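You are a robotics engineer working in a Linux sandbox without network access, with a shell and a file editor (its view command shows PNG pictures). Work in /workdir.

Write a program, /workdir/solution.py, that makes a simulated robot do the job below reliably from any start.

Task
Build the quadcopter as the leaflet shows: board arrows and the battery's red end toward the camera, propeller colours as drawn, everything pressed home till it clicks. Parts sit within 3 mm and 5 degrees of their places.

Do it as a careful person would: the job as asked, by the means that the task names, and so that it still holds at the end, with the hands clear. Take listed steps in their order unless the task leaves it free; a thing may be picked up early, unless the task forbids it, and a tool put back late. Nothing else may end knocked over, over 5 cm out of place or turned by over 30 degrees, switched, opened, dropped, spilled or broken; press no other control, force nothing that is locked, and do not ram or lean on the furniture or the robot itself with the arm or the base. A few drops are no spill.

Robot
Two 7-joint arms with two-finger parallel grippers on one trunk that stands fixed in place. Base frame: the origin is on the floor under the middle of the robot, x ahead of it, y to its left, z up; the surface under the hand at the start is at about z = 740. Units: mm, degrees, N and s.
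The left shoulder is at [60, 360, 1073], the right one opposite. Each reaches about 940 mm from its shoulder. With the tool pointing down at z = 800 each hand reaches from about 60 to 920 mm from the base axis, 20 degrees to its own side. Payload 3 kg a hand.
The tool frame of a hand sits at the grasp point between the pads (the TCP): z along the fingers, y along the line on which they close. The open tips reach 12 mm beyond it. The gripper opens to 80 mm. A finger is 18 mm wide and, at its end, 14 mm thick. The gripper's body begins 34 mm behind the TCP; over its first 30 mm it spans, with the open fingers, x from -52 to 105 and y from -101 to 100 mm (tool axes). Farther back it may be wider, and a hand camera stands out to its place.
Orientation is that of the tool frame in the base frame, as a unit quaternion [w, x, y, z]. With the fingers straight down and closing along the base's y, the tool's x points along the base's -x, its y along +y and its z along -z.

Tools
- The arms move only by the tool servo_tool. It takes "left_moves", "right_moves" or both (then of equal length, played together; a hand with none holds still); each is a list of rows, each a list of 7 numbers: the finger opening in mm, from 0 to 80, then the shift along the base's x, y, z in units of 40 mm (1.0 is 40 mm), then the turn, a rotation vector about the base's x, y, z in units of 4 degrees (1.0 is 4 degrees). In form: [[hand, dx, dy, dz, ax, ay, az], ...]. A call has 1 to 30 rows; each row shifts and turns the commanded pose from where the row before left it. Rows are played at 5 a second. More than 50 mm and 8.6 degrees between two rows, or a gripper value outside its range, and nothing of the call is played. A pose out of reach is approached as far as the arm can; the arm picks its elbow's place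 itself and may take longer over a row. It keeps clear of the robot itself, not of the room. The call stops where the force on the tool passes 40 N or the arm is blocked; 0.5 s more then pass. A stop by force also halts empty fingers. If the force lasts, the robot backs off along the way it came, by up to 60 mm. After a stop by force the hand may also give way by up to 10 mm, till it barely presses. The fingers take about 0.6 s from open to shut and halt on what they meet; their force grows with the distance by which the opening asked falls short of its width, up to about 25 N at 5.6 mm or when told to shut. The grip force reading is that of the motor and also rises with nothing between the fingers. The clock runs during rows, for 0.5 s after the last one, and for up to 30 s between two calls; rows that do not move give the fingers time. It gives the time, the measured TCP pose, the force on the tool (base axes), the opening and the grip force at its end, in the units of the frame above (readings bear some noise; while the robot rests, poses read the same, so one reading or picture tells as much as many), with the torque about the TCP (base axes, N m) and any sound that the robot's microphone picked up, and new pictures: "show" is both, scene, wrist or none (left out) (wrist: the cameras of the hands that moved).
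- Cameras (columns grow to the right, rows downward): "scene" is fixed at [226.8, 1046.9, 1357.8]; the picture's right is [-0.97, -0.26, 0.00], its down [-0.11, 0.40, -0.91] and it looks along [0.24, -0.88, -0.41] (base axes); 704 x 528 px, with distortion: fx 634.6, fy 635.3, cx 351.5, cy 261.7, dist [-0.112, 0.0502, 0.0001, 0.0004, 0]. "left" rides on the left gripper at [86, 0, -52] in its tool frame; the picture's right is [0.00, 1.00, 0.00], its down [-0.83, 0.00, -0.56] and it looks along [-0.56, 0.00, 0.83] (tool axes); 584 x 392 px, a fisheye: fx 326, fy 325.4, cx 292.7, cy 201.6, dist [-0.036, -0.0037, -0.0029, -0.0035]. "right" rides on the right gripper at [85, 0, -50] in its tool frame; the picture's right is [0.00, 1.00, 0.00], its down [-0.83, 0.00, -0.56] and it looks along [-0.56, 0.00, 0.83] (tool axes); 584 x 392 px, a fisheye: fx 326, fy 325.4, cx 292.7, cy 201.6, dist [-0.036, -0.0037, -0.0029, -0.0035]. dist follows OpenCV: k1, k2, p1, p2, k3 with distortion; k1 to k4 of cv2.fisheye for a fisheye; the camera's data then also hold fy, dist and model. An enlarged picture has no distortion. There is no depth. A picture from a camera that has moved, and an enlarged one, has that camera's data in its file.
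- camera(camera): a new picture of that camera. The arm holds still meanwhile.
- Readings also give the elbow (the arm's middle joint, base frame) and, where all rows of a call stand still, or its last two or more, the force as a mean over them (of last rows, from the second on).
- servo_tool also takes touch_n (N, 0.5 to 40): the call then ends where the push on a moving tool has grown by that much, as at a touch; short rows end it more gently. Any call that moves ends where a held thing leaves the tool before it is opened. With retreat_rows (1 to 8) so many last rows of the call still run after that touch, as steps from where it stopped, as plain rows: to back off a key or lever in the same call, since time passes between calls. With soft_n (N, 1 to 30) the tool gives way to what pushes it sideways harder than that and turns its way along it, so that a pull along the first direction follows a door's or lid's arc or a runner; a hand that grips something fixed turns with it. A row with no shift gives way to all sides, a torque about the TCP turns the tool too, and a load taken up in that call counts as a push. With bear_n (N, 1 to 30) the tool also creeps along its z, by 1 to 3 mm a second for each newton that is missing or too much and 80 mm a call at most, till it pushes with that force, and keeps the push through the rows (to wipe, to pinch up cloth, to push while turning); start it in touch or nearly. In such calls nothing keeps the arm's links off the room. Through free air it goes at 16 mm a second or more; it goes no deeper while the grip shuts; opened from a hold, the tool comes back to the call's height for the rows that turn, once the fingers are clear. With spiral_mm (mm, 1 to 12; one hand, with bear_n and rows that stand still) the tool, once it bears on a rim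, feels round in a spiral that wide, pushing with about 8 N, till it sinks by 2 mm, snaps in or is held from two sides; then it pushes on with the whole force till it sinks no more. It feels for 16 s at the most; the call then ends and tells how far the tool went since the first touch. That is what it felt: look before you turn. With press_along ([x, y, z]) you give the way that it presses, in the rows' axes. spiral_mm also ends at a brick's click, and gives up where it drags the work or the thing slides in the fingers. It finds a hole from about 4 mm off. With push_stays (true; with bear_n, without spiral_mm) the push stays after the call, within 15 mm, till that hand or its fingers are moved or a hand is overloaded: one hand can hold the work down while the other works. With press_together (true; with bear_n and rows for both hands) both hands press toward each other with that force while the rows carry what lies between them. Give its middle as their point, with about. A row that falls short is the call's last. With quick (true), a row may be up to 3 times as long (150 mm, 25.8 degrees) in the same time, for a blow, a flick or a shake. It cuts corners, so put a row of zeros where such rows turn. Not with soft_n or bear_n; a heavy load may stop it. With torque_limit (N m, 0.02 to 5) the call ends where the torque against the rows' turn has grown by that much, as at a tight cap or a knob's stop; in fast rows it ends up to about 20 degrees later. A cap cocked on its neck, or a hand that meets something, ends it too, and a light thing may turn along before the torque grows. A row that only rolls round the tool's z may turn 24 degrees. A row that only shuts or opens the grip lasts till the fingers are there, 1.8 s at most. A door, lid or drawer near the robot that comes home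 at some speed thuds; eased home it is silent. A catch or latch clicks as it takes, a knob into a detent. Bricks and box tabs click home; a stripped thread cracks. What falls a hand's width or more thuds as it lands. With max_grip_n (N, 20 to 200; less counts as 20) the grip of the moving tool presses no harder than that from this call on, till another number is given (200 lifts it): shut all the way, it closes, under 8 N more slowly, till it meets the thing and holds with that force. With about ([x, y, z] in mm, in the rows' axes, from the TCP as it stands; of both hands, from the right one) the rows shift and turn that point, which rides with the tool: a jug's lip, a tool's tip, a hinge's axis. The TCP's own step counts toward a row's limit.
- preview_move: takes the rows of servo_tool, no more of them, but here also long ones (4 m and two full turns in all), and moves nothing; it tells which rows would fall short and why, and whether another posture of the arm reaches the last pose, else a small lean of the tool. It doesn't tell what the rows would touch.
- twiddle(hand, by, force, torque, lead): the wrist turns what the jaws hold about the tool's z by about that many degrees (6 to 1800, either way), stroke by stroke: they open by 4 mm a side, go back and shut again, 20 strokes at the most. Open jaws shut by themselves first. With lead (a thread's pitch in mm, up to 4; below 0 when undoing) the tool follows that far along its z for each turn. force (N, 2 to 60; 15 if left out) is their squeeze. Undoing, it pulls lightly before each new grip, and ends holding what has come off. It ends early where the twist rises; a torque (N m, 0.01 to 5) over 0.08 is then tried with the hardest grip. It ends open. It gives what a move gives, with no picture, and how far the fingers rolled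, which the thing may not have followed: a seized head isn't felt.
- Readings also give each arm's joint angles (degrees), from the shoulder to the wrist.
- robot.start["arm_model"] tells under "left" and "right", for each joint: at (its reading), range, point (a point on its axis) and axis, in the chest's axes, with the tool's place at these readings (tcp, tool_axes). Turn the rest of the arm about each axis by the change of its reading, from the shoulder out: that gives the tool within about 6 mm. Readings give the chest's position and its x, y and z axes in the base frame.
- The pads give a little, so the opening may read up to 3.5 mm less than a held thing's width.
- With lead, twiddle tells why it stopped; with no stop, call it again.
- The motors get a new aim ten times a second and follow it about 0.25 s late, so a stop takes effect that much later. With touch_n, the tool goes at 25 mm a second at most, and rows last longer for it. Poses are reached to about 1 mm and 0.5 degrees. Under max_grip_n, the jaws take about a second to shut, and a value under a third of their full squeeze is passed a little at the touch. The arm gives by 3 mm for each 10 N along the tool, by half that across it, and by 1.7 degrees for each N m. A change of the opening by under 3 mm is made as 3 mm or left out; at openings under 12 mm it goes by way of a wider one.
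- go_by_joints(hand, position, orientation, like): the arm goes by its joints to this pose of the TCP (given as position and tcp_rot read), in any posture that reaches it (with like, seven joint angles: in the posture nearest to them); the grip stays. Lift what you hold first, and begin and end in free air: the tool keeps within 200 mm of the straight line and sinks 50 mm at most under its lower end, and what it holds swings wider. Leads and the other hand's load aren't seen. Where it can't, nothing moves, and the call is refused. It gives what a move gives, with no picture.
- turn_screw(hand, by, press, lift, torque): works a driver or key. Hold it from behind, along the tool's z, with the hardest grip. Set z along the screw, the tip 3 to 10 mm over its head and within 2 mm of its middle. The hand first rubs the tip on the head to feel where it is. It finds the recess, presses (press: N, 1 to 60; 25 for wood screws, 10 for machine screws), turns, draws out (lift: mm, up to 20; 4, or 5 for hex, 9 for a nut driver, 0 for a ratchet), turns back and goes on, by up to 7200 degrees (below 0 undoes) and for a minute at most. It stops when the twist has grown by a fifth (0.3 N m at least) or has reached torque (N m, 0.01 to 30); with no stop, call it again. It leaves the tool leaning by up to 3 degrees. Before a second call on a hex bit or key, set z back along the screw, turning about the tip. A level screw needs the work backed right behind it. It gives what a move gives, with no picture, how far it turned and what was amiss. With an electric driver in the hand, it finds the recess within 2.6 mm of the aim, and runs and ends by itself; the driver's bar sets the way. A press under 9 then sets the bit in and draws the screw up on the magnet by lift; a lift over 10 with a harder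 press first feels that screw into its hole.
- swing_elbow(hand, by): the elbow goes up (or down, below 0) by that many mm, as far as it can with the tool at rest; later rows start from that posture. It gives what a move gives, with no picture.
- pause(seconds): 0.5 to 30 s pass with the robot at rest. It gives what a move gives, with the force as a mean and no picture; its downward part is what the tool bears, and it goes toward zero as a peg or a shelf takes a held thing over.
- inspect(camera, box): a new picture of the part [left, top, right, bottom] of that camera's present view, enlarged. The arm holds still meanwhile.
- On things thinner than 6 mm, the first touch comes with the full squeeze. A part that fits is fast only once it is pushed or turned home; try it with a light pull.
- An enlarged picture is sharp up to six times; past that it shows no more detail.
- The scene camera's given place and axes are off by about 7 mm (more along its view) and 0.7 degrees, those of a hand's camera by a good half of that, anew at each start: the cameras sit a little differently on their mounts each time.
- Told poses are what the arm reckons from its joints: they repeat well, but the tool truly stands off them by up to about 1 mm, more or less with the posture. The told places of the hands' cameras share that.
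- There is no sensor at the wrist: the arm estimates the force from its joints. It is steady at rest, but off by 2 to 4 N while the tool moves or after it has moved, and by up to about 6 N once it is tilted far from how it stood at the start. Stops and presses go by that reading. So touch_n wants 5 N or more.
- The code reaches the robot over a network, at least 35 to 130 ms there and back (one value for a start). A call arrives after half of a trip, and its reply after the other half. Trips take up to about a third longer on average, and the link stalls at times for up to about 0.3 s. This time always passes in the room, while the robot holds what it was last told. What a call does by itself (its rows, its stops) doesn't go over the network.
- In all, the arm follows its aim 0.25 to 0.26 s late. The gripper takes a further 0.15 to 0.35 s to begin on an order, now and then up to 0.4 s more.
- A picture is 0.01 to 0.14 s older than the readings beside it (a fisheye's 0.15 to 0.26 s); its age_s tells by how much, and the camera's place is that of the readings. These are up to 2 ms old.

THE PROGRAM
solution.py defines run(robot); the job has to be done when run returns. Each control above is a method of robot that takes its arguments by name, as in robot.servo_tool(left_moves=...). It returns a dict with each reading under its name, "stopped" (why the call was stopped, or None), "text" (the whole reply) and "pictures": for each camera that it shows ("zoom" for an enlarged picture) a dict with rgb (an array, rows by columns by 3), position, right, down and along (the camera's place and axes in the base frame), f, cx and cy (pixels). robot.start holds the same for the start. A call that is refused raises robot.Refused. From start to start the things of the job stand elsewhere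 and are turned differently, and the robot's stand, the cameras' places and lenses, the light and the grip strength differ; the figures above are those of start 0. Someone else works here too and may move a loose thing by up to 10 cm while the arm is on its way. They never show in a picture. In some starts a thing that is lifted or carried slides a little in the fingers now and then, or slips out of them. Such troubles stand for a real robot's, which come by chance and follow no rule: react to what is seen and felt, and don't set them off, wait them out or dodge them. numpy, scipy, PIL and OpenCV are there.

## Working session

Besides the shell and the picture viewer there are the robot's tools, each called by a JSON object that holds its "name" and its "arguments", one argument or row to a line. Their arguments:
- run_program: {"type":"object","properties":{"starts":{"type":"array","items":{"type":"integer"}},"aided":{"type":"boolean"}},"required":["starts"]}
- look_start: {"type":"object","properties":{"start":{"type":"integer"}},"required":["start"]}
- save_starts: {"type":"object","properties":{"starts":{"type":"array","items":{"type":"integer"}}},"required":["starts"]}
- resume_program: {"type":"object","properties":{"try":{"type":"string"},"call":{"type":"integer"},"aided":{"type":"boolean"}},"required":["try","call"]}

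Start 0 reads:
clock: 0.0
left_position: [521.8, 132.2, 1044.7]
left_tcp_rot: [0.0, -0.001, 1.0, -0.001]
left_wrist_force: [0.0, 0.0, 0.0]
left_torque: [0.0, 0.0, 0.0]
left_grip_width: 80.0
left_finger_force: 0.0
left_joint angles: [20.7, -3.9, 5.5, 127.3, 0.5, 56.6, 26.0]
left_elbow: [114.1, 331.2, 1393.8]
right_position: [501.3, -252.6, 1060.5]
right_tcp_rot: [0.0, -0.001, 1.0, 0.0]
right_wrist_force: [0.0, 0.0, 0.0]
right_torque: [0.0, 0.0, 0.0]
right_grip_width: 80.0
right_finger_force: 0.1
right_joint angles: [5.8, -15.4, 7.5, 137.1, 2.3, 58.3, 11.8]
right_elbow: [53.8, -349.8, 1399.1]
chest position: [0.1, -0.1, 1072.8]
chest axes: [[1.0, 0.0004, 0.0], [-0.0004, 1.0, 0.0], [0.0, 0.0, 1.0]]
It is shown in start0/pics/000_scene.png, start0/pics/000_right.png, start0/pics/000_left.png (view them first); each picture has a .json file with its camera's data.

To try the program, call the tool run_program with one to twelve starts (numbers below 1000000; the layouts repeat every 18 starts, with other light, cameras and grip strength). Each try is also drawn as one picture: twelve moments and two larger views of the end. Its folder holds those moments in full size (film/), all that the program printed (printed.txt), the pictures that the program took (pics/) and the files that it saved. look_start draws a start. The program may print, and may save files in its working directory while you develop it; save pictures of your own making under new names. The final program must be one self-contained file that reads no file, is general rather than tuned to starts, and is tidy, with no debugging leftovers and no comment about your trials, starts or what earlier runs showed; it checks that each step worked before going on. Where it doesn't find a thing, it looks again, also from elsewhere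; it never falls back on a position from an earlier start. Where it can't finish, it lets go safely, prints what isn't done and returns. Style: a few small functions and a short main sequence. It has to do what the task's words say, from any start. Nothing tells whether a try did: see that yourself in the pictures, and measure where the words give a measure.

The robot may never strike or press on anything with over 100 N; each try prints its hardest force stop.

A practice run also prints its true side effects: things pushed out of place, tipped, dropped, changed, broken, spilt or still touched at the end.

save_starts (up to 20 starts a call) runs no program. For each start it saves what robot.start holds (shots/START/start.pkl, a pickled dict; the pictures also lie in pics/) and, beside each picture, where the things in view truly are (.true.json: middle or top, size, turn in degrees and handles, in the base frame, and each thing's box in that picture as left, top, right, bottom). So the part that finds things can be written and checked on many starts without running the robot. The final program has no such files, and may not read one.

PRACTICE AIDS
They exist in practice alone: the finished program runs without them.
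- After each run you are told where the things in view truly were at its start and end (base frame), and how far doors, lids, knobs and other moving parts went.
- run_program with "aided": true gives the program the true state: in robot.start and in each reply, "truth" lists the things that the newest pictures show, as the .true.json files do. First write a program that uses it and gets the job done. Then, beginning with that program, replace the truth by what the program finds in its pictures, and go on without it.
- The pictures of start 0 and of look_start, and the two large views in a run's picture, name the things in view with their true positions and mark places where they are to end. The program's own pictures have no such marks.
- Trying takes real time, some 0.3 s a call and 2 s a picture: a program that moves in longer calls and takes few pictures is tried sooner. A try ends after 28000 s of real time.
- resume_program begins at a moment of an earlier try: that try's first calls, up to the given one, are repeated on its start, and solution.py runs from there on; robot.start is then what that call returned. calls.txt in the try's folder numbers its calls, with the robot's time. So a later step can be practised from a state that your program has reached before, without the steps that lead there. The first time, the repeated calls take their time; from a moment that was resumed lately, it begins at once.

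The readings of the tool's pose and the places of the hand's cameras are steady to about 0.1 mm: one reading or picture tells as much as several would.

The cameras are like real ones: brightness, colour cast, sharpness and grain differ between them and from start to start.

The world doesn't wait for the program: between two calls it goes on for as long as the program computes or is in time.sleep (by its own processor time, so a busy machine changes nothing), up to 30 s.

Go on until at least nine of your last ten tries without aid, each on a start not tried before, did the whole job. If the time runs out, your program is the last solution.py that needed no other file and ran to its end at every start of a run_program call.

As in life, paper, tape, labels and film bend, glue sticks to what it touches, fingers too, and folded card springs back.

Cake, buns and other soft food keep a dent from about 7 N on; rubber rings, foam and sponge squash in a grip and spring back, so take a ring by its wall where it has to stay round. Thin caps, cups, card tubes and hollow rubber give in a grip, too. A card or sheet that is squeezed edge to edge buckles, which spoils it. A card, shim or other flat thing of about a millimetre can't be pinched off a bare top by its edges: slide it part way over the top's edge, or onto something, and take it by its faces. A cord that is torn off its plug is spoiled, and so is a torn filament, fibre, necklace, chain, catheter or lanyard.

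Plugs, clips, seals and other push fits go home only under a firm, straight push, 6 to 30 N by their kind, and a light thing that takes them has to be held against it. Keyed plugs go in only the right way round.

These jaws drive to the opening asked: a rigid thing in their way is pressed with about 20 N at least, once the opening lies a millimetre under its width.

```bash
cd /workdir; ls -laR . | head -50; cat start0/pics/*.json; nproc; free -g; python3 -V; pip list 2>/dev/null
```

```text
.:
total 16
drwxr-xr-x  4 agent agent 4096 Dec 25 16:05 .
drwxr-xr-x 22 root  root  4096 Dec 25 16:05 ..
drwxr-xr-x  2 agent agent 4096 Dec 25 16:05 pics
drwxr-xr-x  3 agent agent 4096 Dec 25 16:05 start0

./pics:
total 8
drwxr-xr-x 2 agent agent 4096 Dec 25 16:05 .
drwxr-xr-x 4 agent agent 4096 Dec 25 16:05 ..

./start0:
total 12
drwxr-xr-x 3 agent agent 4096 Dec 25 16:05 .
drwxr-xr-x 4 agent agent 4096 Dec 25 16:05 ..
drwxr-xr-x 2 agent agent 4096 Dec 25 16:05 pics

./start0/pics:
total 1236
drwxr-xr-x 2 agent agent   4096 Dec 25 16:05 .
drwxr-xr-x 3 agent agent   4096 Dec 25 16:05 ..
-rw-r--r-- 1 agent agent    272 Jan  1  1970 000_left.json
-rw-r--r-- 1 agent agent 330427 Jan  1  1970 000_left.png
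-rw-r--r-- 1 agent agent    273 Jan  1  1970 000_right.json
-rw-r--r-- 1 agent agent 302265 Jan  1  1970 000_right.png
-rw-r--r-- 1 agent agent    275 Jan  1  1970 000_scene.json
-rw-r--r-- 1 agent agent 609286 Jan  1  1970 000_scene.png
{"position": [436.0, 132.5, 1096.7], "right": [-0.0023, 1.0, -0.0007], "down": [0.8267, 0.0023, 0.5627], "along": [0.5627, 0.0006, -0.8267], "f": 326.0, "cx": 292.7, "cy": 201.6, "fy": 325.4, "dist": [-0.036, -0.0037, -0.0029, -0.0035], "model": "fisheye", "age_s": 0.238}{"position": [416.5, -253.1, 1110.9], "right": [-0.0013, 1.0, -0.0002], "down": [0.8268, 0.0012, 0.5624], "along": [0.5624, 0.0007, -0.8268], "f": 326.0, "cx": 292.7, "cy": 201.6, "fy": 325.4, "dist": [-0.036, -0.0037, -0.0029, -0.0035], "model": "fisheye", "age_s": 0.219}{"position": [226.8, 1046.9, 1357.8], "right": [-0.9656, -0.2599, 0.0], "down": [-0.1074, 0.3992, -0.9105], "along": [0.2366, -0.8792, -0.4134], "f": 634.6, "cx": 351.5, "cy": 261.7, "fy": 635.3, "dist": [-0.112, 0.0502, 0.0001, 0.0004, 0], "model": "radial", "age_s": 0.049}2
               total        used        free      shared  buff/cache   available
Mem:               3           0           3           0           0           3
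Swap:              0           0           0
Python 3.13.15
```

View /workdir/start0/pics/000_scene.png

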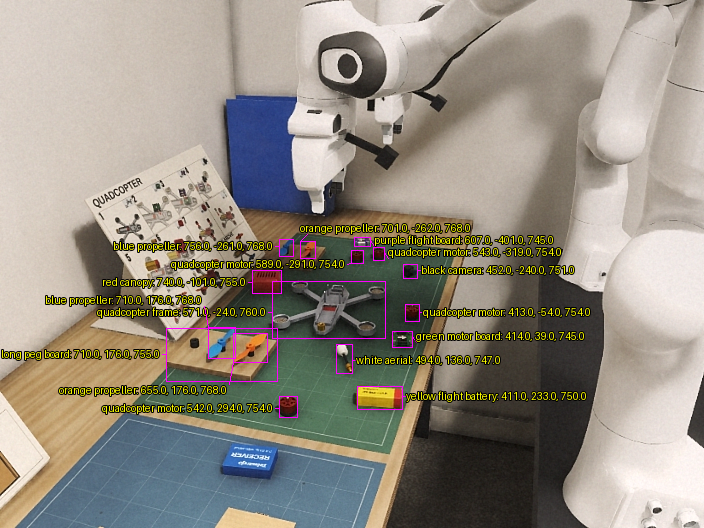

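View /workdir/start0/pics/000_right.png

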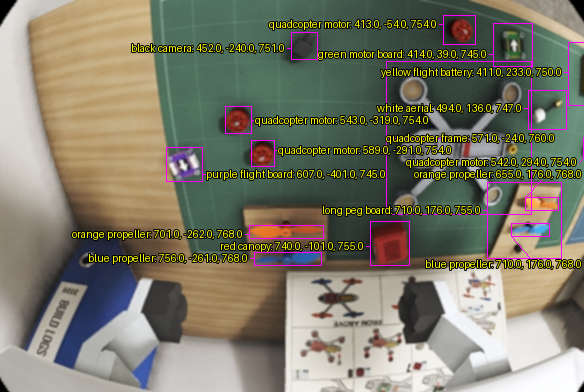

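View /workdir/start0/pics/000_left.png

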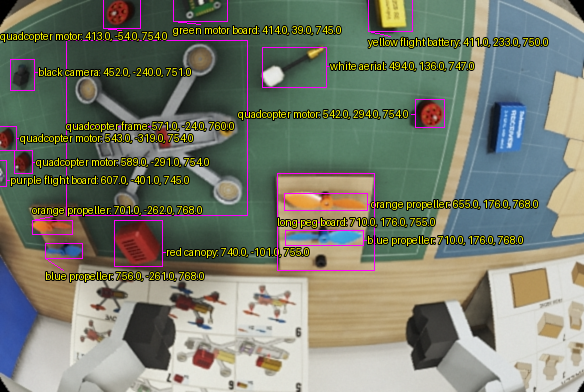

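{"name": "save_starts", "arguments": {
  "starts": [0,1,2,3,4,5,6,7,8,9,10,11,12,13,14,15,16,17]
}}

```text
shots/0: start.pkl, pics/000_scene.true.json, pics/000_right.true.json, pics/000_left.true.json
shots/1: start.pkl, pics/000_scene.true.json, pics/000_right.true.json, pics/000_left.true.json
shots/2: start.pkl, pics/000_scene.true.json, pics/000_right.true.json, pics/000_left.true.json
shots/3: start.pkl, pics/000_scene.true.json, pics/000_right.true.json, pics/000_left.true.json
shots/4: start.pkl, pics/000_scene.true.json, pics/000_right.true.json, pics/000_left.true.json
shots/5: start.pkl, pics/000_scene.true.json, pics/000_right.true.json, pics/000_left.true.json
shots/6: start.pkl, pics/000_scene.true.json, pics/000_right.true.json, pics/000_left.true.json
shots/7: start.pkl, pics/000_scene.true.json, pics/000_right.true.json, pics/000_left.true.json
shots/8: start.pkl, pics/000_scene.true.json, pics/000_right.true.json, pics/000_left.true.json
shots/9: start.pkl, pics/000_scene.true.json, pics/000_right.true.json, pics/000_left.true.json
shots/10: start.pkl, pics/000_scene.true.json, pics/000_right.true.json, pics/000_left.true.json
shots/11: start.pkl, pics/000_scene.true.json, pics/000_right.true.json, pics/000_left.true.json
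shots/12: start.pkl, pics/000_scene.true.json, pics/000_right.true.json, pics/000_left.true.json
shots/13: start.pkl, pics/000_scene.true.json, pics/000_right.true.json, pics/000_left.true.json
shots/14: start.pkl, pics/000_scene.true.json, pics/000_right.true.json, pics/000_left.true.json
shots/15: start.pkl, pics/000_scene.true.json, pics/000_right.true.json, pics/000_left.true.json
shots/16: start.pkl, pics/000_scene.true.json, pics/000_right.true.json, pics/000_left.true.json
shots/17: start.pkl, pics/000_scene.true.json, pics/000_right.true.json, pics/000_left.true.json
```

```bash
cd /workdir; ls -R shots | head -40; cat shots/0/pics/*scene*.true.json; python3 -c "
import numpy, scipy, cv2, PIL; print(numpy.__version__, scipy.__version__, cv2.__version__, PIL.__version__)"; python3 -c "import matplotlib" ; python3 -c "import torch"; python3 -c "import sklearn"; which gcc g++ cc
```

```text
shots:
0
1
10
11
12
13
14
15
16
17
2
3
4
5
6
7
8
9

shots/0:
pics
start.pkl

shots/0/pics:
000_left.json
000_left.png
000_left.true.json
000_right.json
000_right.png
000_right.true.json
000_scene.json
000_scene.png
000_scene.true.json

shots/1:
pics
start.pkl

shots/1/pics:
{"time_s": 0.0, "things": [{"name": "quadcopter frame", "centre": [571.0, -24.0, 760.0], "size": [192.0, 198.0, 41.0], "yaw": -84.0, "tilt": 0, "foot_top_z": [740.0, 781.0], "box": [272, 281, 385, 338]}, {"name": "green motor board", "centre": [414.0, 39.0, 745.0], "size": [38.0, 38.0, 10.0], "yaw": -166.0, "tilt": 0, "foot_top_z": [740.0, 750.0], "box": [392, 331, 412, 347]}, {"name": "purple flight board", "centre": [607.0, -401.0, 745.0], "size": [38.0, 38.0, 10.0], "yaw": 17.0, "tilt": 0, "foot_top_z": [740.0, 750.0], "box": [354, 237, 370, 246]}, {"name": "black camera", "centre": [452.0, -240.0, 751.0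], "size": [27.0, 19.0, 22.0], "yaw": 149.0, "tilt": 0, "foot_top_z": [740.0, 762.0], "box": [403, 264, 417, 278]}, {"name": "yellow flight battery", "centre": [411.0, 233.0, 750.0], "size": [70.0, 26.0, 21.0], "yaw": -171.0, "tilt": 0, "foot_top_z": [740.0, 761.0], "box": [357, 386, 402, 409]}, {"name": "red canopy", "centre": [740.0, -101.0, 755.0], "size": [57.0, 51.0, 31.0], "yaw": -164.0, "tilt": 0, "foot_top_z": [740.0, 771.0], "box": [252, 270, 281, 293]}, {"name": "white aerial", "centre": [494.0, 136.0, 747.0], "size": [18.0, 18.0, 71.0], "yaw": 47.0, "tilt": 85, "foot_top_z": [733.0, 761.0], "box": [336, 344, 352, 373]}, {"name": "quadcopter motor", "centre": [543.0, -319.0, 754.0], "size": [28.0, 28.0, 29.0], "yaw": -175.0, "tilt": 0, "foot_top_z": [740.0, 769.0], "box": [373, 247, 384, 260]}, {"name": "quadcopter motor", "centre": [413.0, -54.0, 754.0], "size": [28.0, 28.0, 29.0], "yaw": 86.0, "tilt": 0, "foot_top_z": [740.0, 769.0], "box": [405, 304, 419, 321]}, {"name": "quadcopter motor", "centre": [589.0, -291.0, 754.0], "size": [28.0, 28.0, 29.0], "yaw": -85.0, "tilt": 0, "foot_top_z": [740.0, 769.0], "box": [351, 250, 363, 263]}, {"name": "quadcopter motor", "centre": [542.0, 294.0, 754.0], "size": [28.0, 28.0, 29.0], "yaw": -130.0, "tilt": 0, "foot_top_z": [740.0, 769.0], "box": [279, 396, 297, 417]}, {"name": "orange propeller", "centre": [701.0, -262.0, 768.0], "size": [102.0, 19.0, 9.0], "yaw": -85.0, "tilt": 0, "foot_top_z": [764.0, 773.0], "box": [300, 241, 315, 258]}, {"name": "orange propeller", "centre": [655.0, 176.0, 768.0], "size": [102.0, 19.0, 9.0], "yaw": -95.0, "tilt": 0, "foot_top_z": [764.0, 773.0], "box": [233, 333, 267, 362]}, {"name": "blue propeller", "centre": [756.0, -261.0, 768.0], "size": [102.0, 19.0, 9.0], "yaw": -86.0, "tilt":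 0, "foot_top_z": [764.0, 773.0], "box": [279, 239, 293, 256]}, {"name": "blue propeller", "centre": [710.0, 176.0, 768.0], "size": [102.0, 19.0, 9.0], "yaw": -92.0, "tilt": 0, "foot_top_z": [764.0, 773.0], "box": [208, 327, 235, 358]}, {"name": "long peg board", "centre": [710.0, 176.0, 755.0], "size": [120.0, 160.0, 31.0], "yaw": -90.0, "tilt": 0, "foot_top_z": [740.0, 771.0], "box": [166, 328, 277, 381]}]}2.3.5 1.16.1 4.12.0 12.3.0Traceback (most recent call last):
  File "<string>", line 1, in <module>
    import matplotlib
ModuleNotFoundError: No module named 'matplotlib'
Traceback (most recent call last):
  File "<string>", line 1, in <module>
    import torch
ModuleNotFoundError: No module named 'torch'
Traceback (most recent call last):
  File "<string>", line 1, in <module>
    import sklearn
ModuleNotFoundError: No module named 'sklearn'
which: no gcc in (/usr/local/sbin:/usr/local/bin:/usr/sbin:/usr/bin:/sbin:/bin)
which: no g++ in (/usr/local/sbin:/usr/local/bin:/usr/sbin:/usr/bin:/sbin:/bin)
which: no cc in (/usr/local/sbin:/usr/local/bin:/usr/sbin:/usr/bin:/sbin:/bin)
```

```bash
cd /workdir; python3 -c "
import pickle
d=pickle.load(open('shots/0/start.pkl','rb'))
for k,v in d.items():
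    if k=='pictures':
        for c,p in v.items(): print(c,{a:(b.shape if a=='rgb' else b) for a,b in p.items()})
    else: print(k,':',v)
"
python3 -c "
from PIL import Image
for n,rng in enumerate([range(0,6),range(6,12),range(12,18)]):
    im=Image.new('RGB',(704*3,528*2))
    for i,s in enumerate(rng):
        im.paste(Image.open(f'shots/{s}/pics/000_scene.png'),((i%3)*704,(i//3)*528))
    im.save(f'pics/m{n}.png')
"
```

```text
stopped : None
text : clock: 0.0
left_position: [521.8, 132.2, 1044.7]
left_tcp_rot: [0.0, -0.001, 1.0, -0.001]
left_wrist_force: [0.0, 0.0, 0.0]
left_torque: [0.0, 0.0, 0.0]
left_grip_width: 80.0
left_finger_force: 0.0
left_joint angles: [20.7, -3.9, 5.5, 127.3, 0.5, 56.6, 26.0]
left_elbow: [114.1, 331.2, 1393.8]
right_position: [501.3, -252.6, 1060.5]
right_tcp_rot: [0.0, -0.001, 1.0, 0.0]
right_wrist_force: [0.0, 0.0, 0.0]
right_torque: [0.0, 0.0, 0.0]
right_grip_width: 80.0
right_finger_force: 0.1
right_joint angles: [5.8, -15.4, 7.5, 137.1, 2.3, 58.3, 11.8]
right_elbow: [53.8, -349.8, 1399.1]
chest position: [0.1, -0.1, 1072.8]
chest axes: [[1.0, 0.0004, 0.0], [-0.0004, 1.0, 0.0], [0.0, 0.0, 1.0]]
clock : 0.0
left_position : [521.8, 132.2, 1044.7]
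left_tcp_rot : [0.0, -0.001, 1.0, -0.001]
left_wrist_force : [0.0, 0.0, 0.0]
left_torque : [0.0, 0.0, 0.0]
left_grip_width : 80.0
left_finger_force : 0.0
left_joint angles : [20.7, -3.9, 5.5, 127.3, 0.5, 56.6, 26.0]
left_elbow : [114.1, 331.2, 1393.8]
right_position : [501.3, -252.6, 1060.5]
right_tcp_rot : [0.0, -0.001, 1.0, 0.0]
right_wrist_force : [0.0, 0.0, 0.0]
right_torque : [0.0, 0.0, 0.0]
right_grip_width : 80.0
right_finger_force : 0.1
right_joint angles : [5.8, -15.4, 7.5, 137.1, 2.3, 58.3, 11.8]
right_elbow : [53.8, -349.8, 1399.1]
chest position : [0.1, -0.1, 1072.8]
chest axes : [[1.0, 0.0004, 0.0], [-0.0004, 1.0, 0.0], [0.0, 0.0, 1.0]]
scene {'position': array([ 226.8, 1046.9, 1357.8]), 'right': array([-0.9656, -0.2599,  0.    ]), 'down': array([-0.1074,  0.3992, -0.9105]), 'along': array([ 0.2366, -0.8792, -0.4134]), 'f': 634.6, 'cx': 351.5, 'cy': 261.7, 'fy': 635.3, 'dist': array([-1.12e-01,  5.02e-02,  1.00e-04,  4.00e-04,  0.00e+00]), 'model': 'radial', 'age_s': 0.049, 'rgb': (528, 704, 3)}
right {'position': array([ 416.5, -253.1, 1110.9]), 'right': array([-1.3e-03,  1.0e+00, -2.0e-04]), 'down': array([0.8268, 0.0012, 0.5624]), 'along': array([ 5.624e-01,  7.000e-04, -8.268e-01]), 'f': 326.0, 'cx': 292.7, 'cy': 201.6, 'fy': 325.4, 'dist': array([-0.036 , -0.0037, -0.0029, -0.0035]), 'model': 'fisheye', 'age_s': 0.219, 'rgb': (392, 584, 3)}
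left {'position': array([ 436. ,  132.5, 1096.7]), 'right': array([-2.3e-03,  1.0e+00, -7.0e-04]), 'down': array([0.8267, 0.0023, 0.5627]), 'along': array([ 5.627e-01,  6.000e-04, -8.267e-01]), 'f': 326.0, 'cx': 292.7, 'cy': 201.6, 'fy': 325.4, 'dist': array([-0.036 , -0.0037, -0.0029, -0.0035]), 'model': 'fisheye', 'age_s': 0.238, 'rgb': (392, 584, 3)}
arm_model : {'left': {'at': [20.69, -3.9, 5.49, 127.25, 0.51, 56.61, 25.98], 'range': [[-164.0, 164.0], [-99.0, 99.0], [-164.0, 164.0], [6.0, 174.0], [-164.0, 164.0], [-33.0, 179.0], [-209.0, 119.0]], 'point': [[60.0, 360.0, 0.0], [60.0, 360.0, 0.0], [39.9, 367.6, 315.3], [113.8, 331.3, 320.9], [442.7, 170.7, 178.5], [442.7, 170.7, 178.5], [521.9, 132.1, 71.6]], 'axis': [[0.0, 0.0, -1.0], [0.3533, 0.9355, 0.0], [0.0636, -0.024, -0.9977], [0.4409, 0.8975, 0.0065], [-0.7511, 0.365, 0.55], [0.4365, 0.8997, -0.001], [0.0001, 0.001, 1.0]], 'slides': [False, False, False, False, False, False, False], 'tcp': [521.9, 132.0, -28.4], 'tool_axes': [[-1.0, -0.0017, 0.0001], [-0.0017, 1.0, -0.001], [-0.0001, -0.001, -1.0]]}, 'right': {'at': [5.84, -15.44, 7.5, 137.07, 2.31, 58.29, 11.81], 'range': [[-164.0, 164.0], [-99.0, 99.0], [-164.0, 164.0], [6.0, 174.0], [-164.0, 164.0], [-33.0, 179.0], [-209.0, 119.0]], 'point': [[60.0, -360.0, 0.0], [60.0, -360.0, 0.0], [-23.7, -368.6, 304.6], [53.7, -349.8, 326.4], [415.0, -270.7, 194.5], [415.0, -270.7, 194.5], [501.1, -252.6, 87.4]], 'axis': [[0.0, 0.0, 1.0], [-0.1017, 0.9948, 0.0], [-0.2648, -0.0271, 0.9639], [-0.226, 0.9735, -0.0347], [0.8324, 0.1744, -0.5261], [-0.2054, 0.9787, -0.0005], [-0.0003, -0.0006, -1.0]], 'slides': [False, False, False, False, False, False, False], 'tcp': [501.1, -252.7, -12.6], 'tool_axes': [[-1.0, -0.0007, 0.0003], [-0.0007, 1.0, -0.0006], [-0.0003, -0.0006, -1.0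]]}}
```

View /workdir/pics/m0.png

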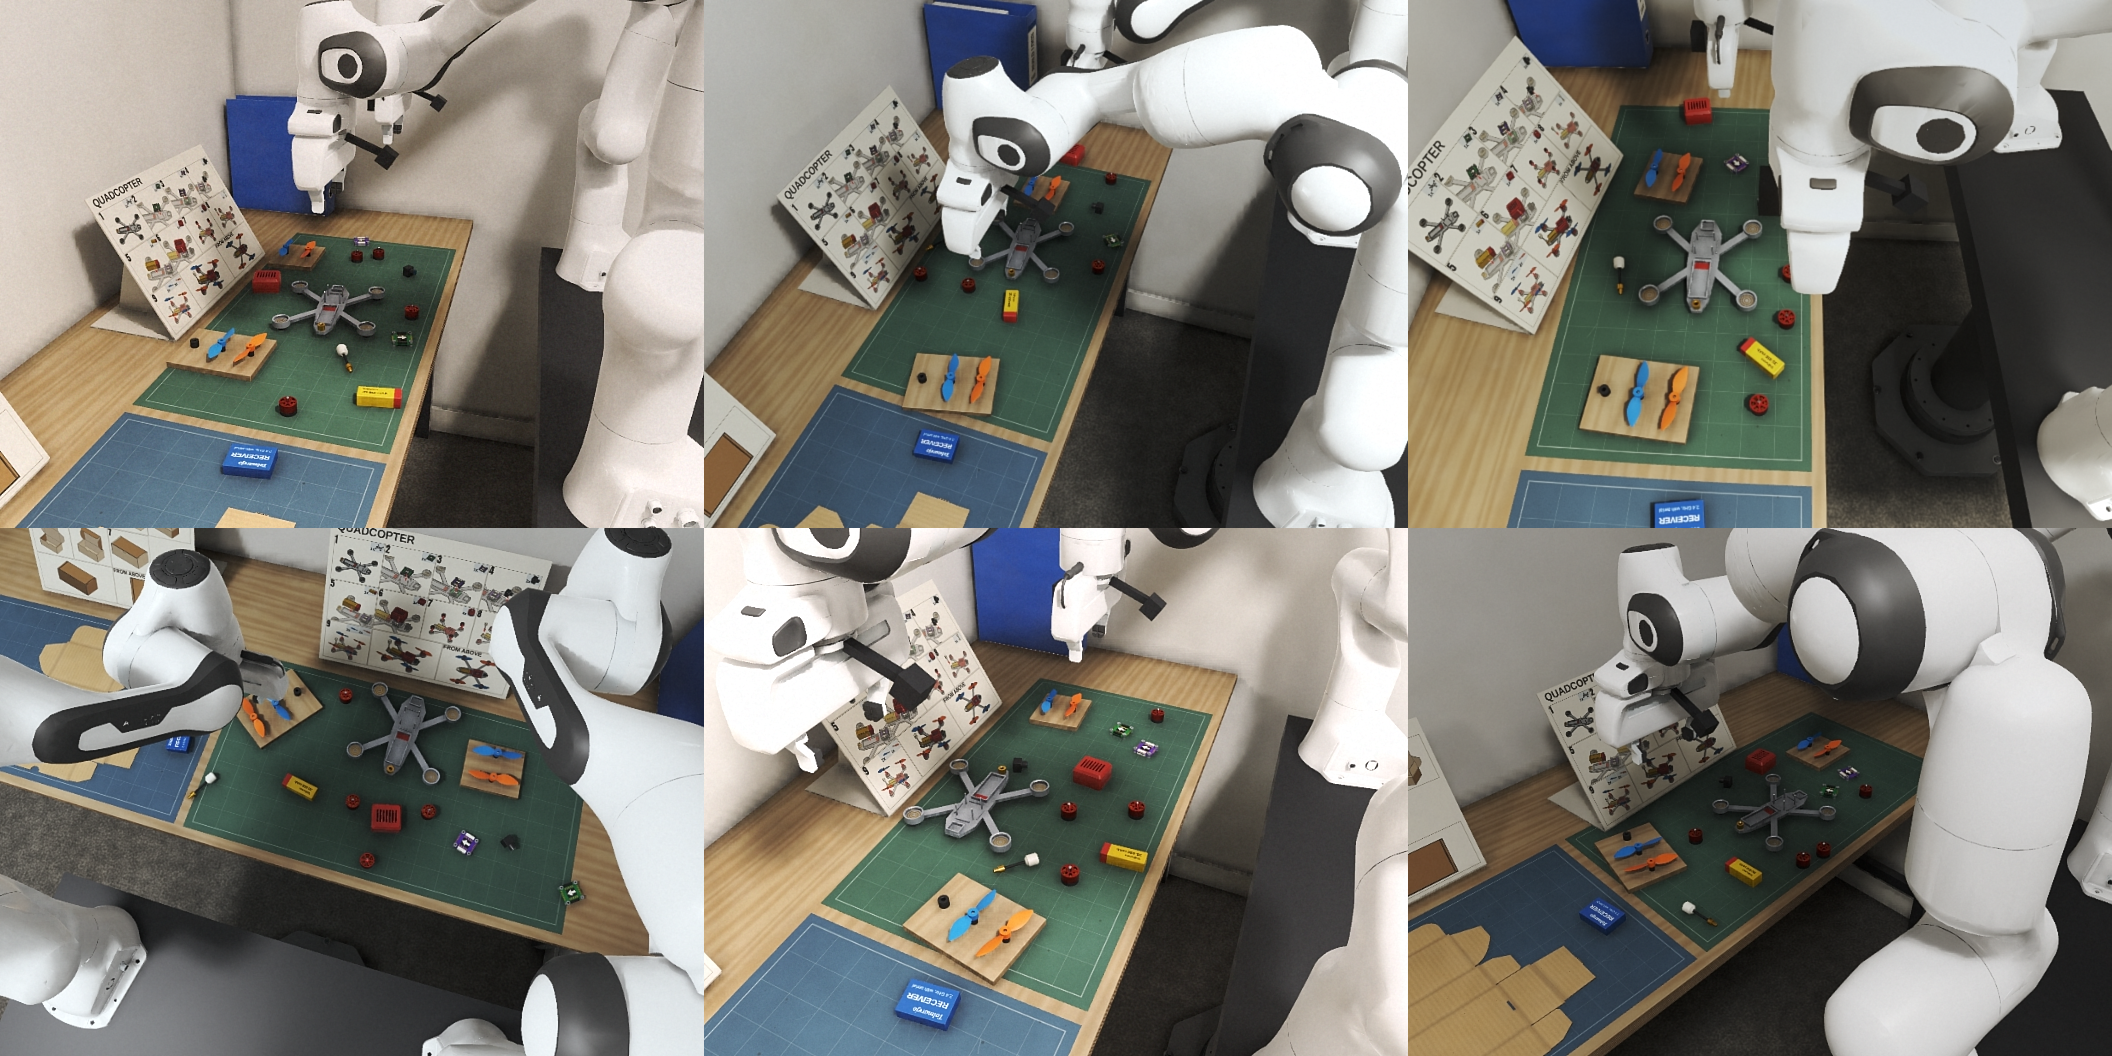

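View /workdir/pics/m1.png

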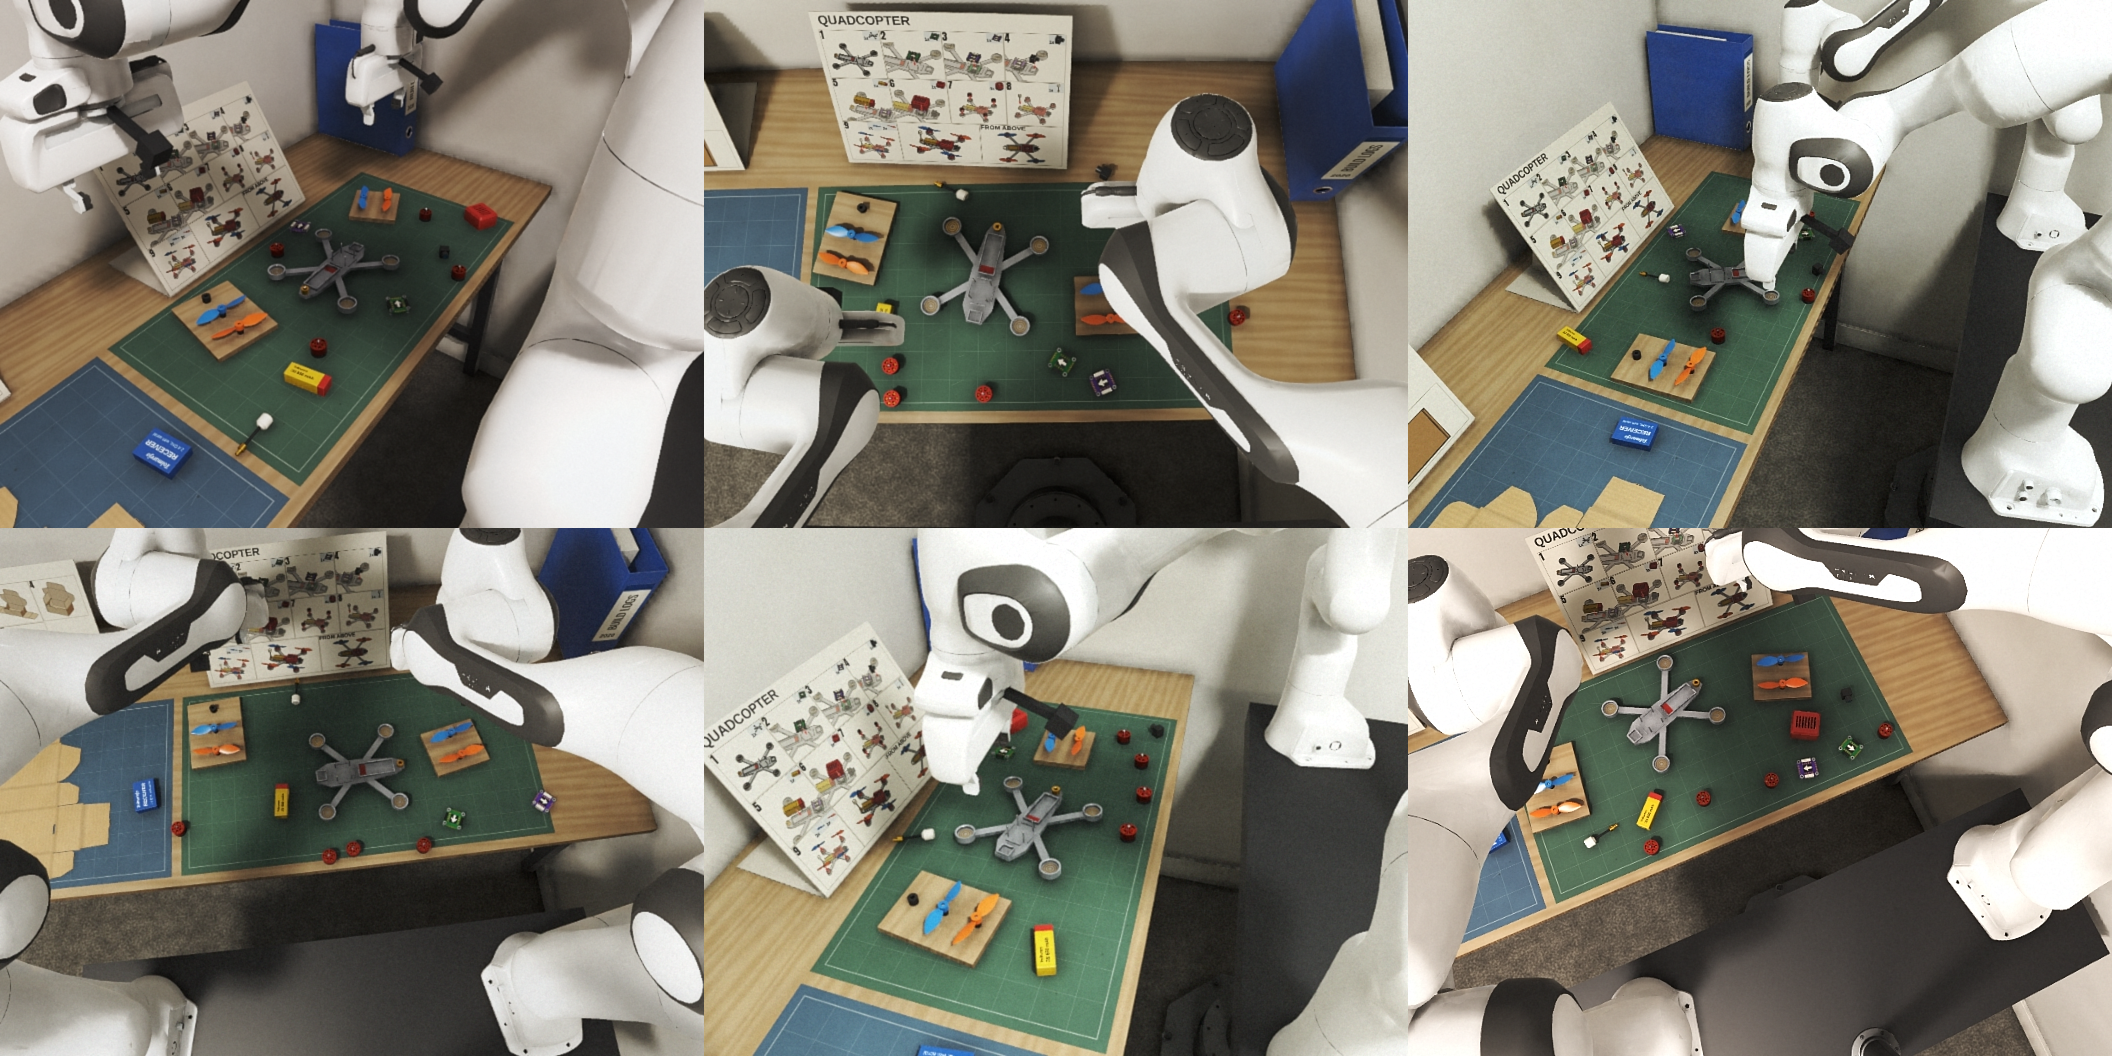

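View /workdir/pics/m2.png

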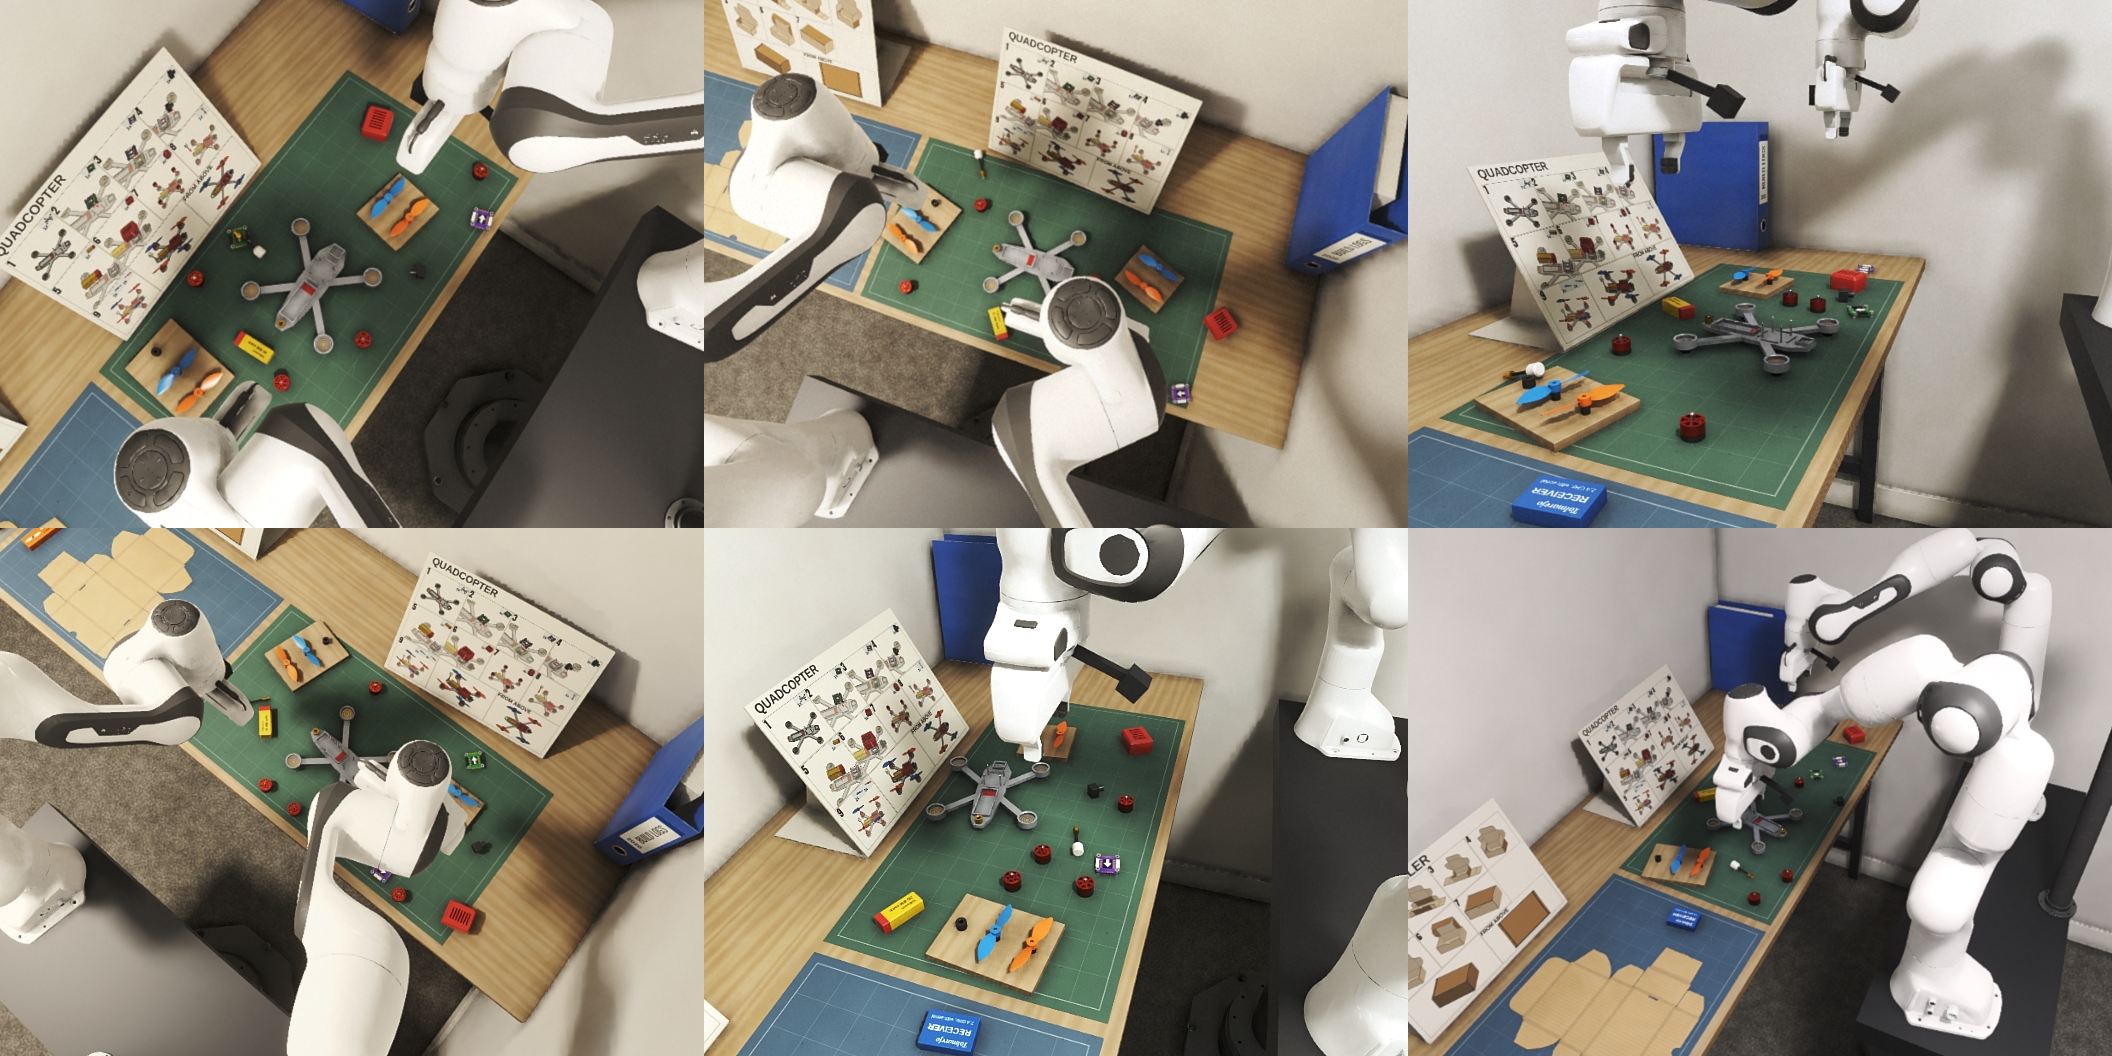

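```bash
cd /workdir; cat > tab.py <<'E'
import json,pickle,glob
for s in range(18):
    T={}
    for c in ['scene','left','right']:
        for t in json.load(open(f'shots/{s}/pics/000_{c}.true.json'))['things']:
            T[(t['name'],tuple(t['centre']))]=t
    d=pickle.load(open(f'shots/{s}/start.pkl','rb'))
    print(s,len(T),'L',d['left_position'],'R',d['right_position'],'chest',d['chest position'])
    print('   ','; '.join(f"{k[0].split()[-1] if 'board' not in k[0] and 'prop' not in k[0] else k[0].split()[0]} {int(k[1][0])},{int(k[1][1])},{int(t['yaw'])}" for k,t in sorted(T.items())))
E
python3 tab.py
```

```text
0 16 L [521.8, 132.2, 1044.7] R [501.3, -252.6, 1060.5] chest [0.1, -0.1, 1072.8]
    camera 452,-240,149; blue 710,176,-92; blue 756,-261,-86; green 414,39,-166; long 710,176,-90; orange 655,176,-95; orange 701,-262,-85; purple 607,-401,17; frame 571,-24,-84; motor 413,-54,86; motor 542,294,-130; motor 543,-319,-175; motor 589,-291,-85; canopy 740,-101,-164; aerial 494,136,47; battery 411,233,-171
1 16 L [628.5, 240.7, 1049.3] R [592.4, -180.3, 1067.5] chest [0.0, 0.0, 1073.0]
    camera 567,-215,-2; blue 679,346,-78; blue 738,-229,-87; green 503,-122,130; long 679,346,-76; orange 626,332,-81; orange 683,-229,-86; purple 822,-188,-145; frame 684,-27,-84; motor 510,-25,-99; motor 565,-333,94; motor 750,115,21; motor 861,117,112; canopy 688,-399,84; aerial 869,12,129; battery 645,138,107
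2 16 L [502.4, 232.3, 1087.3] R [623.6, -173.4, 987.2] chest [-0.0, 0.0, 1073.0]
    camera 512,-261,-114; blue 728,300,-97; blue 773,-157,-97; green 549,-87,-84; orange 674,305,-100; orange 719,-148,-96; purple 615,-196,134; frame 657,54,-91; motor 456,-35,-58; motor 504,67,-150; motor 510,157,94; motor 549,304,67; canopy 710,-343,11; short 746,-153,-100; aerial 801,83,176; battery 547,227,-38
3 16 L [509.8, 198.6, 1010.9] R [627.1, -277.5, 1081.2] chest [-0.0, 0.0, 1073.0]
    camera 463,-338,-132; blue 620,196,-129; blue 638,-276,-85; green 402,-476,125; long 620,196,-127; orange 576,229,-132; orange 583,-278,-84; purple 442,-256,72; frame 631,-81,-5; motor 353,-80,70; motor 460,-20,28; motor 481,-170,-160; motor 685,61,112; canopy 445,-93,-77; aerial 407,288,76; battery 461,91,78
4 16 L [578.3, 361.8, 1086.9] R [482.6, -50.9, 1031.3] chest [0.1, 0.0, 1073.0]
    camera 614,-67,-162; blue 509,289,-102; blue 653,-286,-82; box 499,421,8; green 482,-269,-12; orange 455,299,-105; orange 598,-290,-81; purple 416,-225,-13; frame 631,59,91; motor 376,-31,95; motor 423,154,-63; motor 426,-348,44; motor 480,19,93; canopy 481,-95,175; aerial 508,164,116; battery 360,86,4
5 16 L [593.2, 248.3, 1058.9] R [600.4, -237.4, 989.3] chest [-0.1, -0.1, 1072.8]
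    camera 795,-62,28; blue 733,227,-104; blue 760,-311,-87; green 609,-198,26; orange 679,238,-107; orange 705,-311,-86; purple 624,-288,-14; frame 641,-48,-95; motor 487,-26,13; motor 496,24,77; motor 546,-246,174; motor 696,115,147; canopy 794,-174,-83; short 732,-311,-90; aerial 532,252,114; battery 554,125,2
6 16 L [589.0, 370.3, 1088.8] R [545.0, -151.4, 1022.8] chest [0.1, -0.0, 1073.0]
    camera 391,-158,124; blue 625,231,-104; blue 636,-227,-62; green 393,24,-46; orange 571,243,-107; orange 586,-250,-61; purple 700,-73,-75; frame 545,15,-90; motor 341,-117,-35; motor 443,194,-160; motor 494,-266,92; motor 677,29,-163; canopy 387,-328,-29; short 611,-239,-65; aerial 419,377,166; battery 417,255,-171
7 16 L [475.6, 287.7, 997.1] R [609.9, -143.2, 1065.9] chest [0.1, -0.0, 1073.1]
    camera 804,-101,58; blue 580,-103,-86; blue 684,363,-105; green 452,-18,57; orange 525,-104,-85; orange 631,375,-108; purple 416,-89,112; frame 611,116,167; motor 391,278,152; motor 398,117,39; motor 447,283,-134; motor 525,-331,-64; canopy 598,-303,-21; short 553,-103,-89; aerial 775,187,-11; battery 523,303,169
8 16 L [472.4, 314.4, 1011.7] R [607.2, -177.3, 984.4] chest [-0.0, -0.2, 1073.0]
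    camera 486,-2,153; blue 675,367,-89; blue 727,-127,-82; green 558,-126,-147; orange 620,365,-92; orange 672,-131,-81; purple 847,-27,47; frame 654,85,29; motor 483,87,147; motor 511,-346,101; motor 569,-192,171; motor 611,262,-1; canopy 688,-256,-126; short 700,-129,-85; aerial 816,143,-75; battery 865,375,165
9 16 L [615.1, 140.3, 1085.5] R [524.6, -239.9, 1063.4] chest [0.0, -0.0, 1073.1]
    camera 693,-391,-141; blue 560,-294,-75; blue 633,216,-88; green 372,-268,153; orange 506,-306,-74; orange 578,212,-91; purple 387,-464,-134; frame 498,-88,92; motor 322,-196,174; motor 322,-6,87; motor 332,-55,13; motor 415,298,173; canopy 560,-514,85; short 533,-300,-78; aerial 719,31,-92; battery 452,80,-6
10 16 L [514.2, 212.1, 1016.7] R [583.6, -269.9, 1018.3] chest [0.1, -0.1, 1072.9]
    camera 358,-303,-40; blue 558,-198,-84; blue 591,259,-99; green 648,-153,-7; long 591,259,-97; orange 503,-200,-83; orange 536,265,-102; purple 571,-304,-31; frame 526,41,77; motor 351,-83,69; motor 361,21,-74; motor 371,-185,-120; motor 420,-259,27; canopy 670,-260,-26; aerial 713,121,98; battery 431,278,-70
11 16 L [570.0, 288.9, 1051.6] R [596.3, -123.7, 1081.7] chest [0.0, -0.0, 1073.0]
    camera 481,-249,171; blue 540,377,-97; blue 603,-152,-107; green 376,-207,-154; long 540,377,-95; orange 485,381,-100; orange 551,-133,-106; purple 372,-109,77; frame 597,110,110; motor 345,234,-110; motor 376,-31,-168; motor 380,-286,148; motor 395,106,-77; canopy 455,-141,61; aerial 409,316,-4; battery 414,211,-44
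12 16 L [536.7, 328.0, 986.7] R [544.0, -190.8, 1077.6] chest [-0.0, 0.1, 1072.8]
    camera 475,-93,33; blue 600,-175,-96; blue 715,307,-96; box 599,471,8; green 787,47,-38; orange 546,-166,-95; orange 660,311,-99; purple 435,-254,-71; frame 619,44,-90; motor 484,68,118; motor 489,-332,0; motor 556,213,-121; motor 798,158,87; canopy 711,-299,109; aerial 763,46,107; battery 634,193,5
13 16 L [526.7, 334.9, 1080.7] R [408.2, -44.5, 1073.5] chest [0.0, 0.1, 1072.9]
    camera 434,41,130; blue 574,375,-109; blue 642,-175,-109; green 486,-83,70; long 574,375,-107; orange 522,392,-112; orange 591,-155,-108; purple 397,-301,114; frame 569,94,-90; motor 421,346,-120; motor 427,-182,74; motor 569,-48,-11; motor 657,256,-5; canopy 569,-343,-130; aerial 756,296,117; battery 413,120,-143
14 16 L [670.0, 167.0, 1019.7] R [590.3, -350.9, 1045.2] chest [0.0, 0.1, 1073.0]
    camera 554,-301,-165; blue 764,-324,-95; blue 777,223,-106; green 515,-237,29; long 777,223,-104; orange 709,-317,-94; orange 724,236,-109; purple 563,-524,0; frame 633,-55,171; motor 587,-229,135; motor 600,217,-42; motor 643,-244,2; motor 801,52,165; canopy 569,-383,165; aerial 865,185,37; battery 807,-127,148
15 16 L [527.2, 253.4, 987.3] R [565.3, -170.1, 1016.4] chest [0.0, -0.1, 1073.2]
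    camera 684,-310,-27; blue 744,-205,-87; blue 802,271,-107; green 837,-188,47; orange 689,-205,-86; orange 749,285,-110; purple 514,-181,-88; frame 652,39,-97; motor 494,-239,-115; motor 498,49,-138; motor 500,133,-18; motor 834,92,76; canopy 536,-364,104; short 717,-205,-90; aerial 636,288,-110; battery 613,232,42
16 16 L [488.7, 305.9, 1068.4] R [639.5, -162.0, 1088.1] chest [-0.0, -0.0, 1073.1]
    camera 498,1,-141; blue 547,373,-96; blue 665,-134,-81; green 757,-278,124; long 547,373,-94; orange 492,377,-99; orange 611,-140,-80; purple 434,178,102; frame 682,68,-80; motor 436,25,157; motor 455,240,30; motor 539,192,-177; motor 565,263,157; canopy 457,-183,122; aerial 497,137,3; battery 702,372,63
17 16 L [503.5, 275.9, 997.5] R [617.4, -255.3, 1029.4] chest [-0.1, 0.1, 1072.8]
    camera 438,-128,40; blue 703,274,-77; blue 765,-253,-101; box 599,421,8; green 543,-225,-152; orange 650,260,-80; orange 712,-240,-100; purple 504,-319,-141; frame 605,47,-11; motor 445,197,135; motor 483,297,127; motor 570,-161,-159; motor 704,-110,134; canopy 513,-467,-42; aerial 552,224,92; battery 782,6,46
```

```bash
cd /workdir; cat > solution.py <<'E'
import numpy as np
def run(robot):
    print(robot.start.keys())
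    r=robot.inspect(camera='scene', box=[100,5,380,175])
    print(r['text']); print({k:v for k,v in r['pictures']['zoom'].items() if k!='rgb'}, r['pictures']['zoom']['rgb'].shape)
    for b in [[110,20,245,80],[235,20,375,80],[120,72,245,125],[235,72,375,125],[135,118,260,170],[250,118,375,170],[210,205,350,345]]:
        r=robot.inspect(camera='scene', box=b)
        print(r['text'], r['pictures']['zoom']['rgb'].shape)
E
```

```text
(no output)
```

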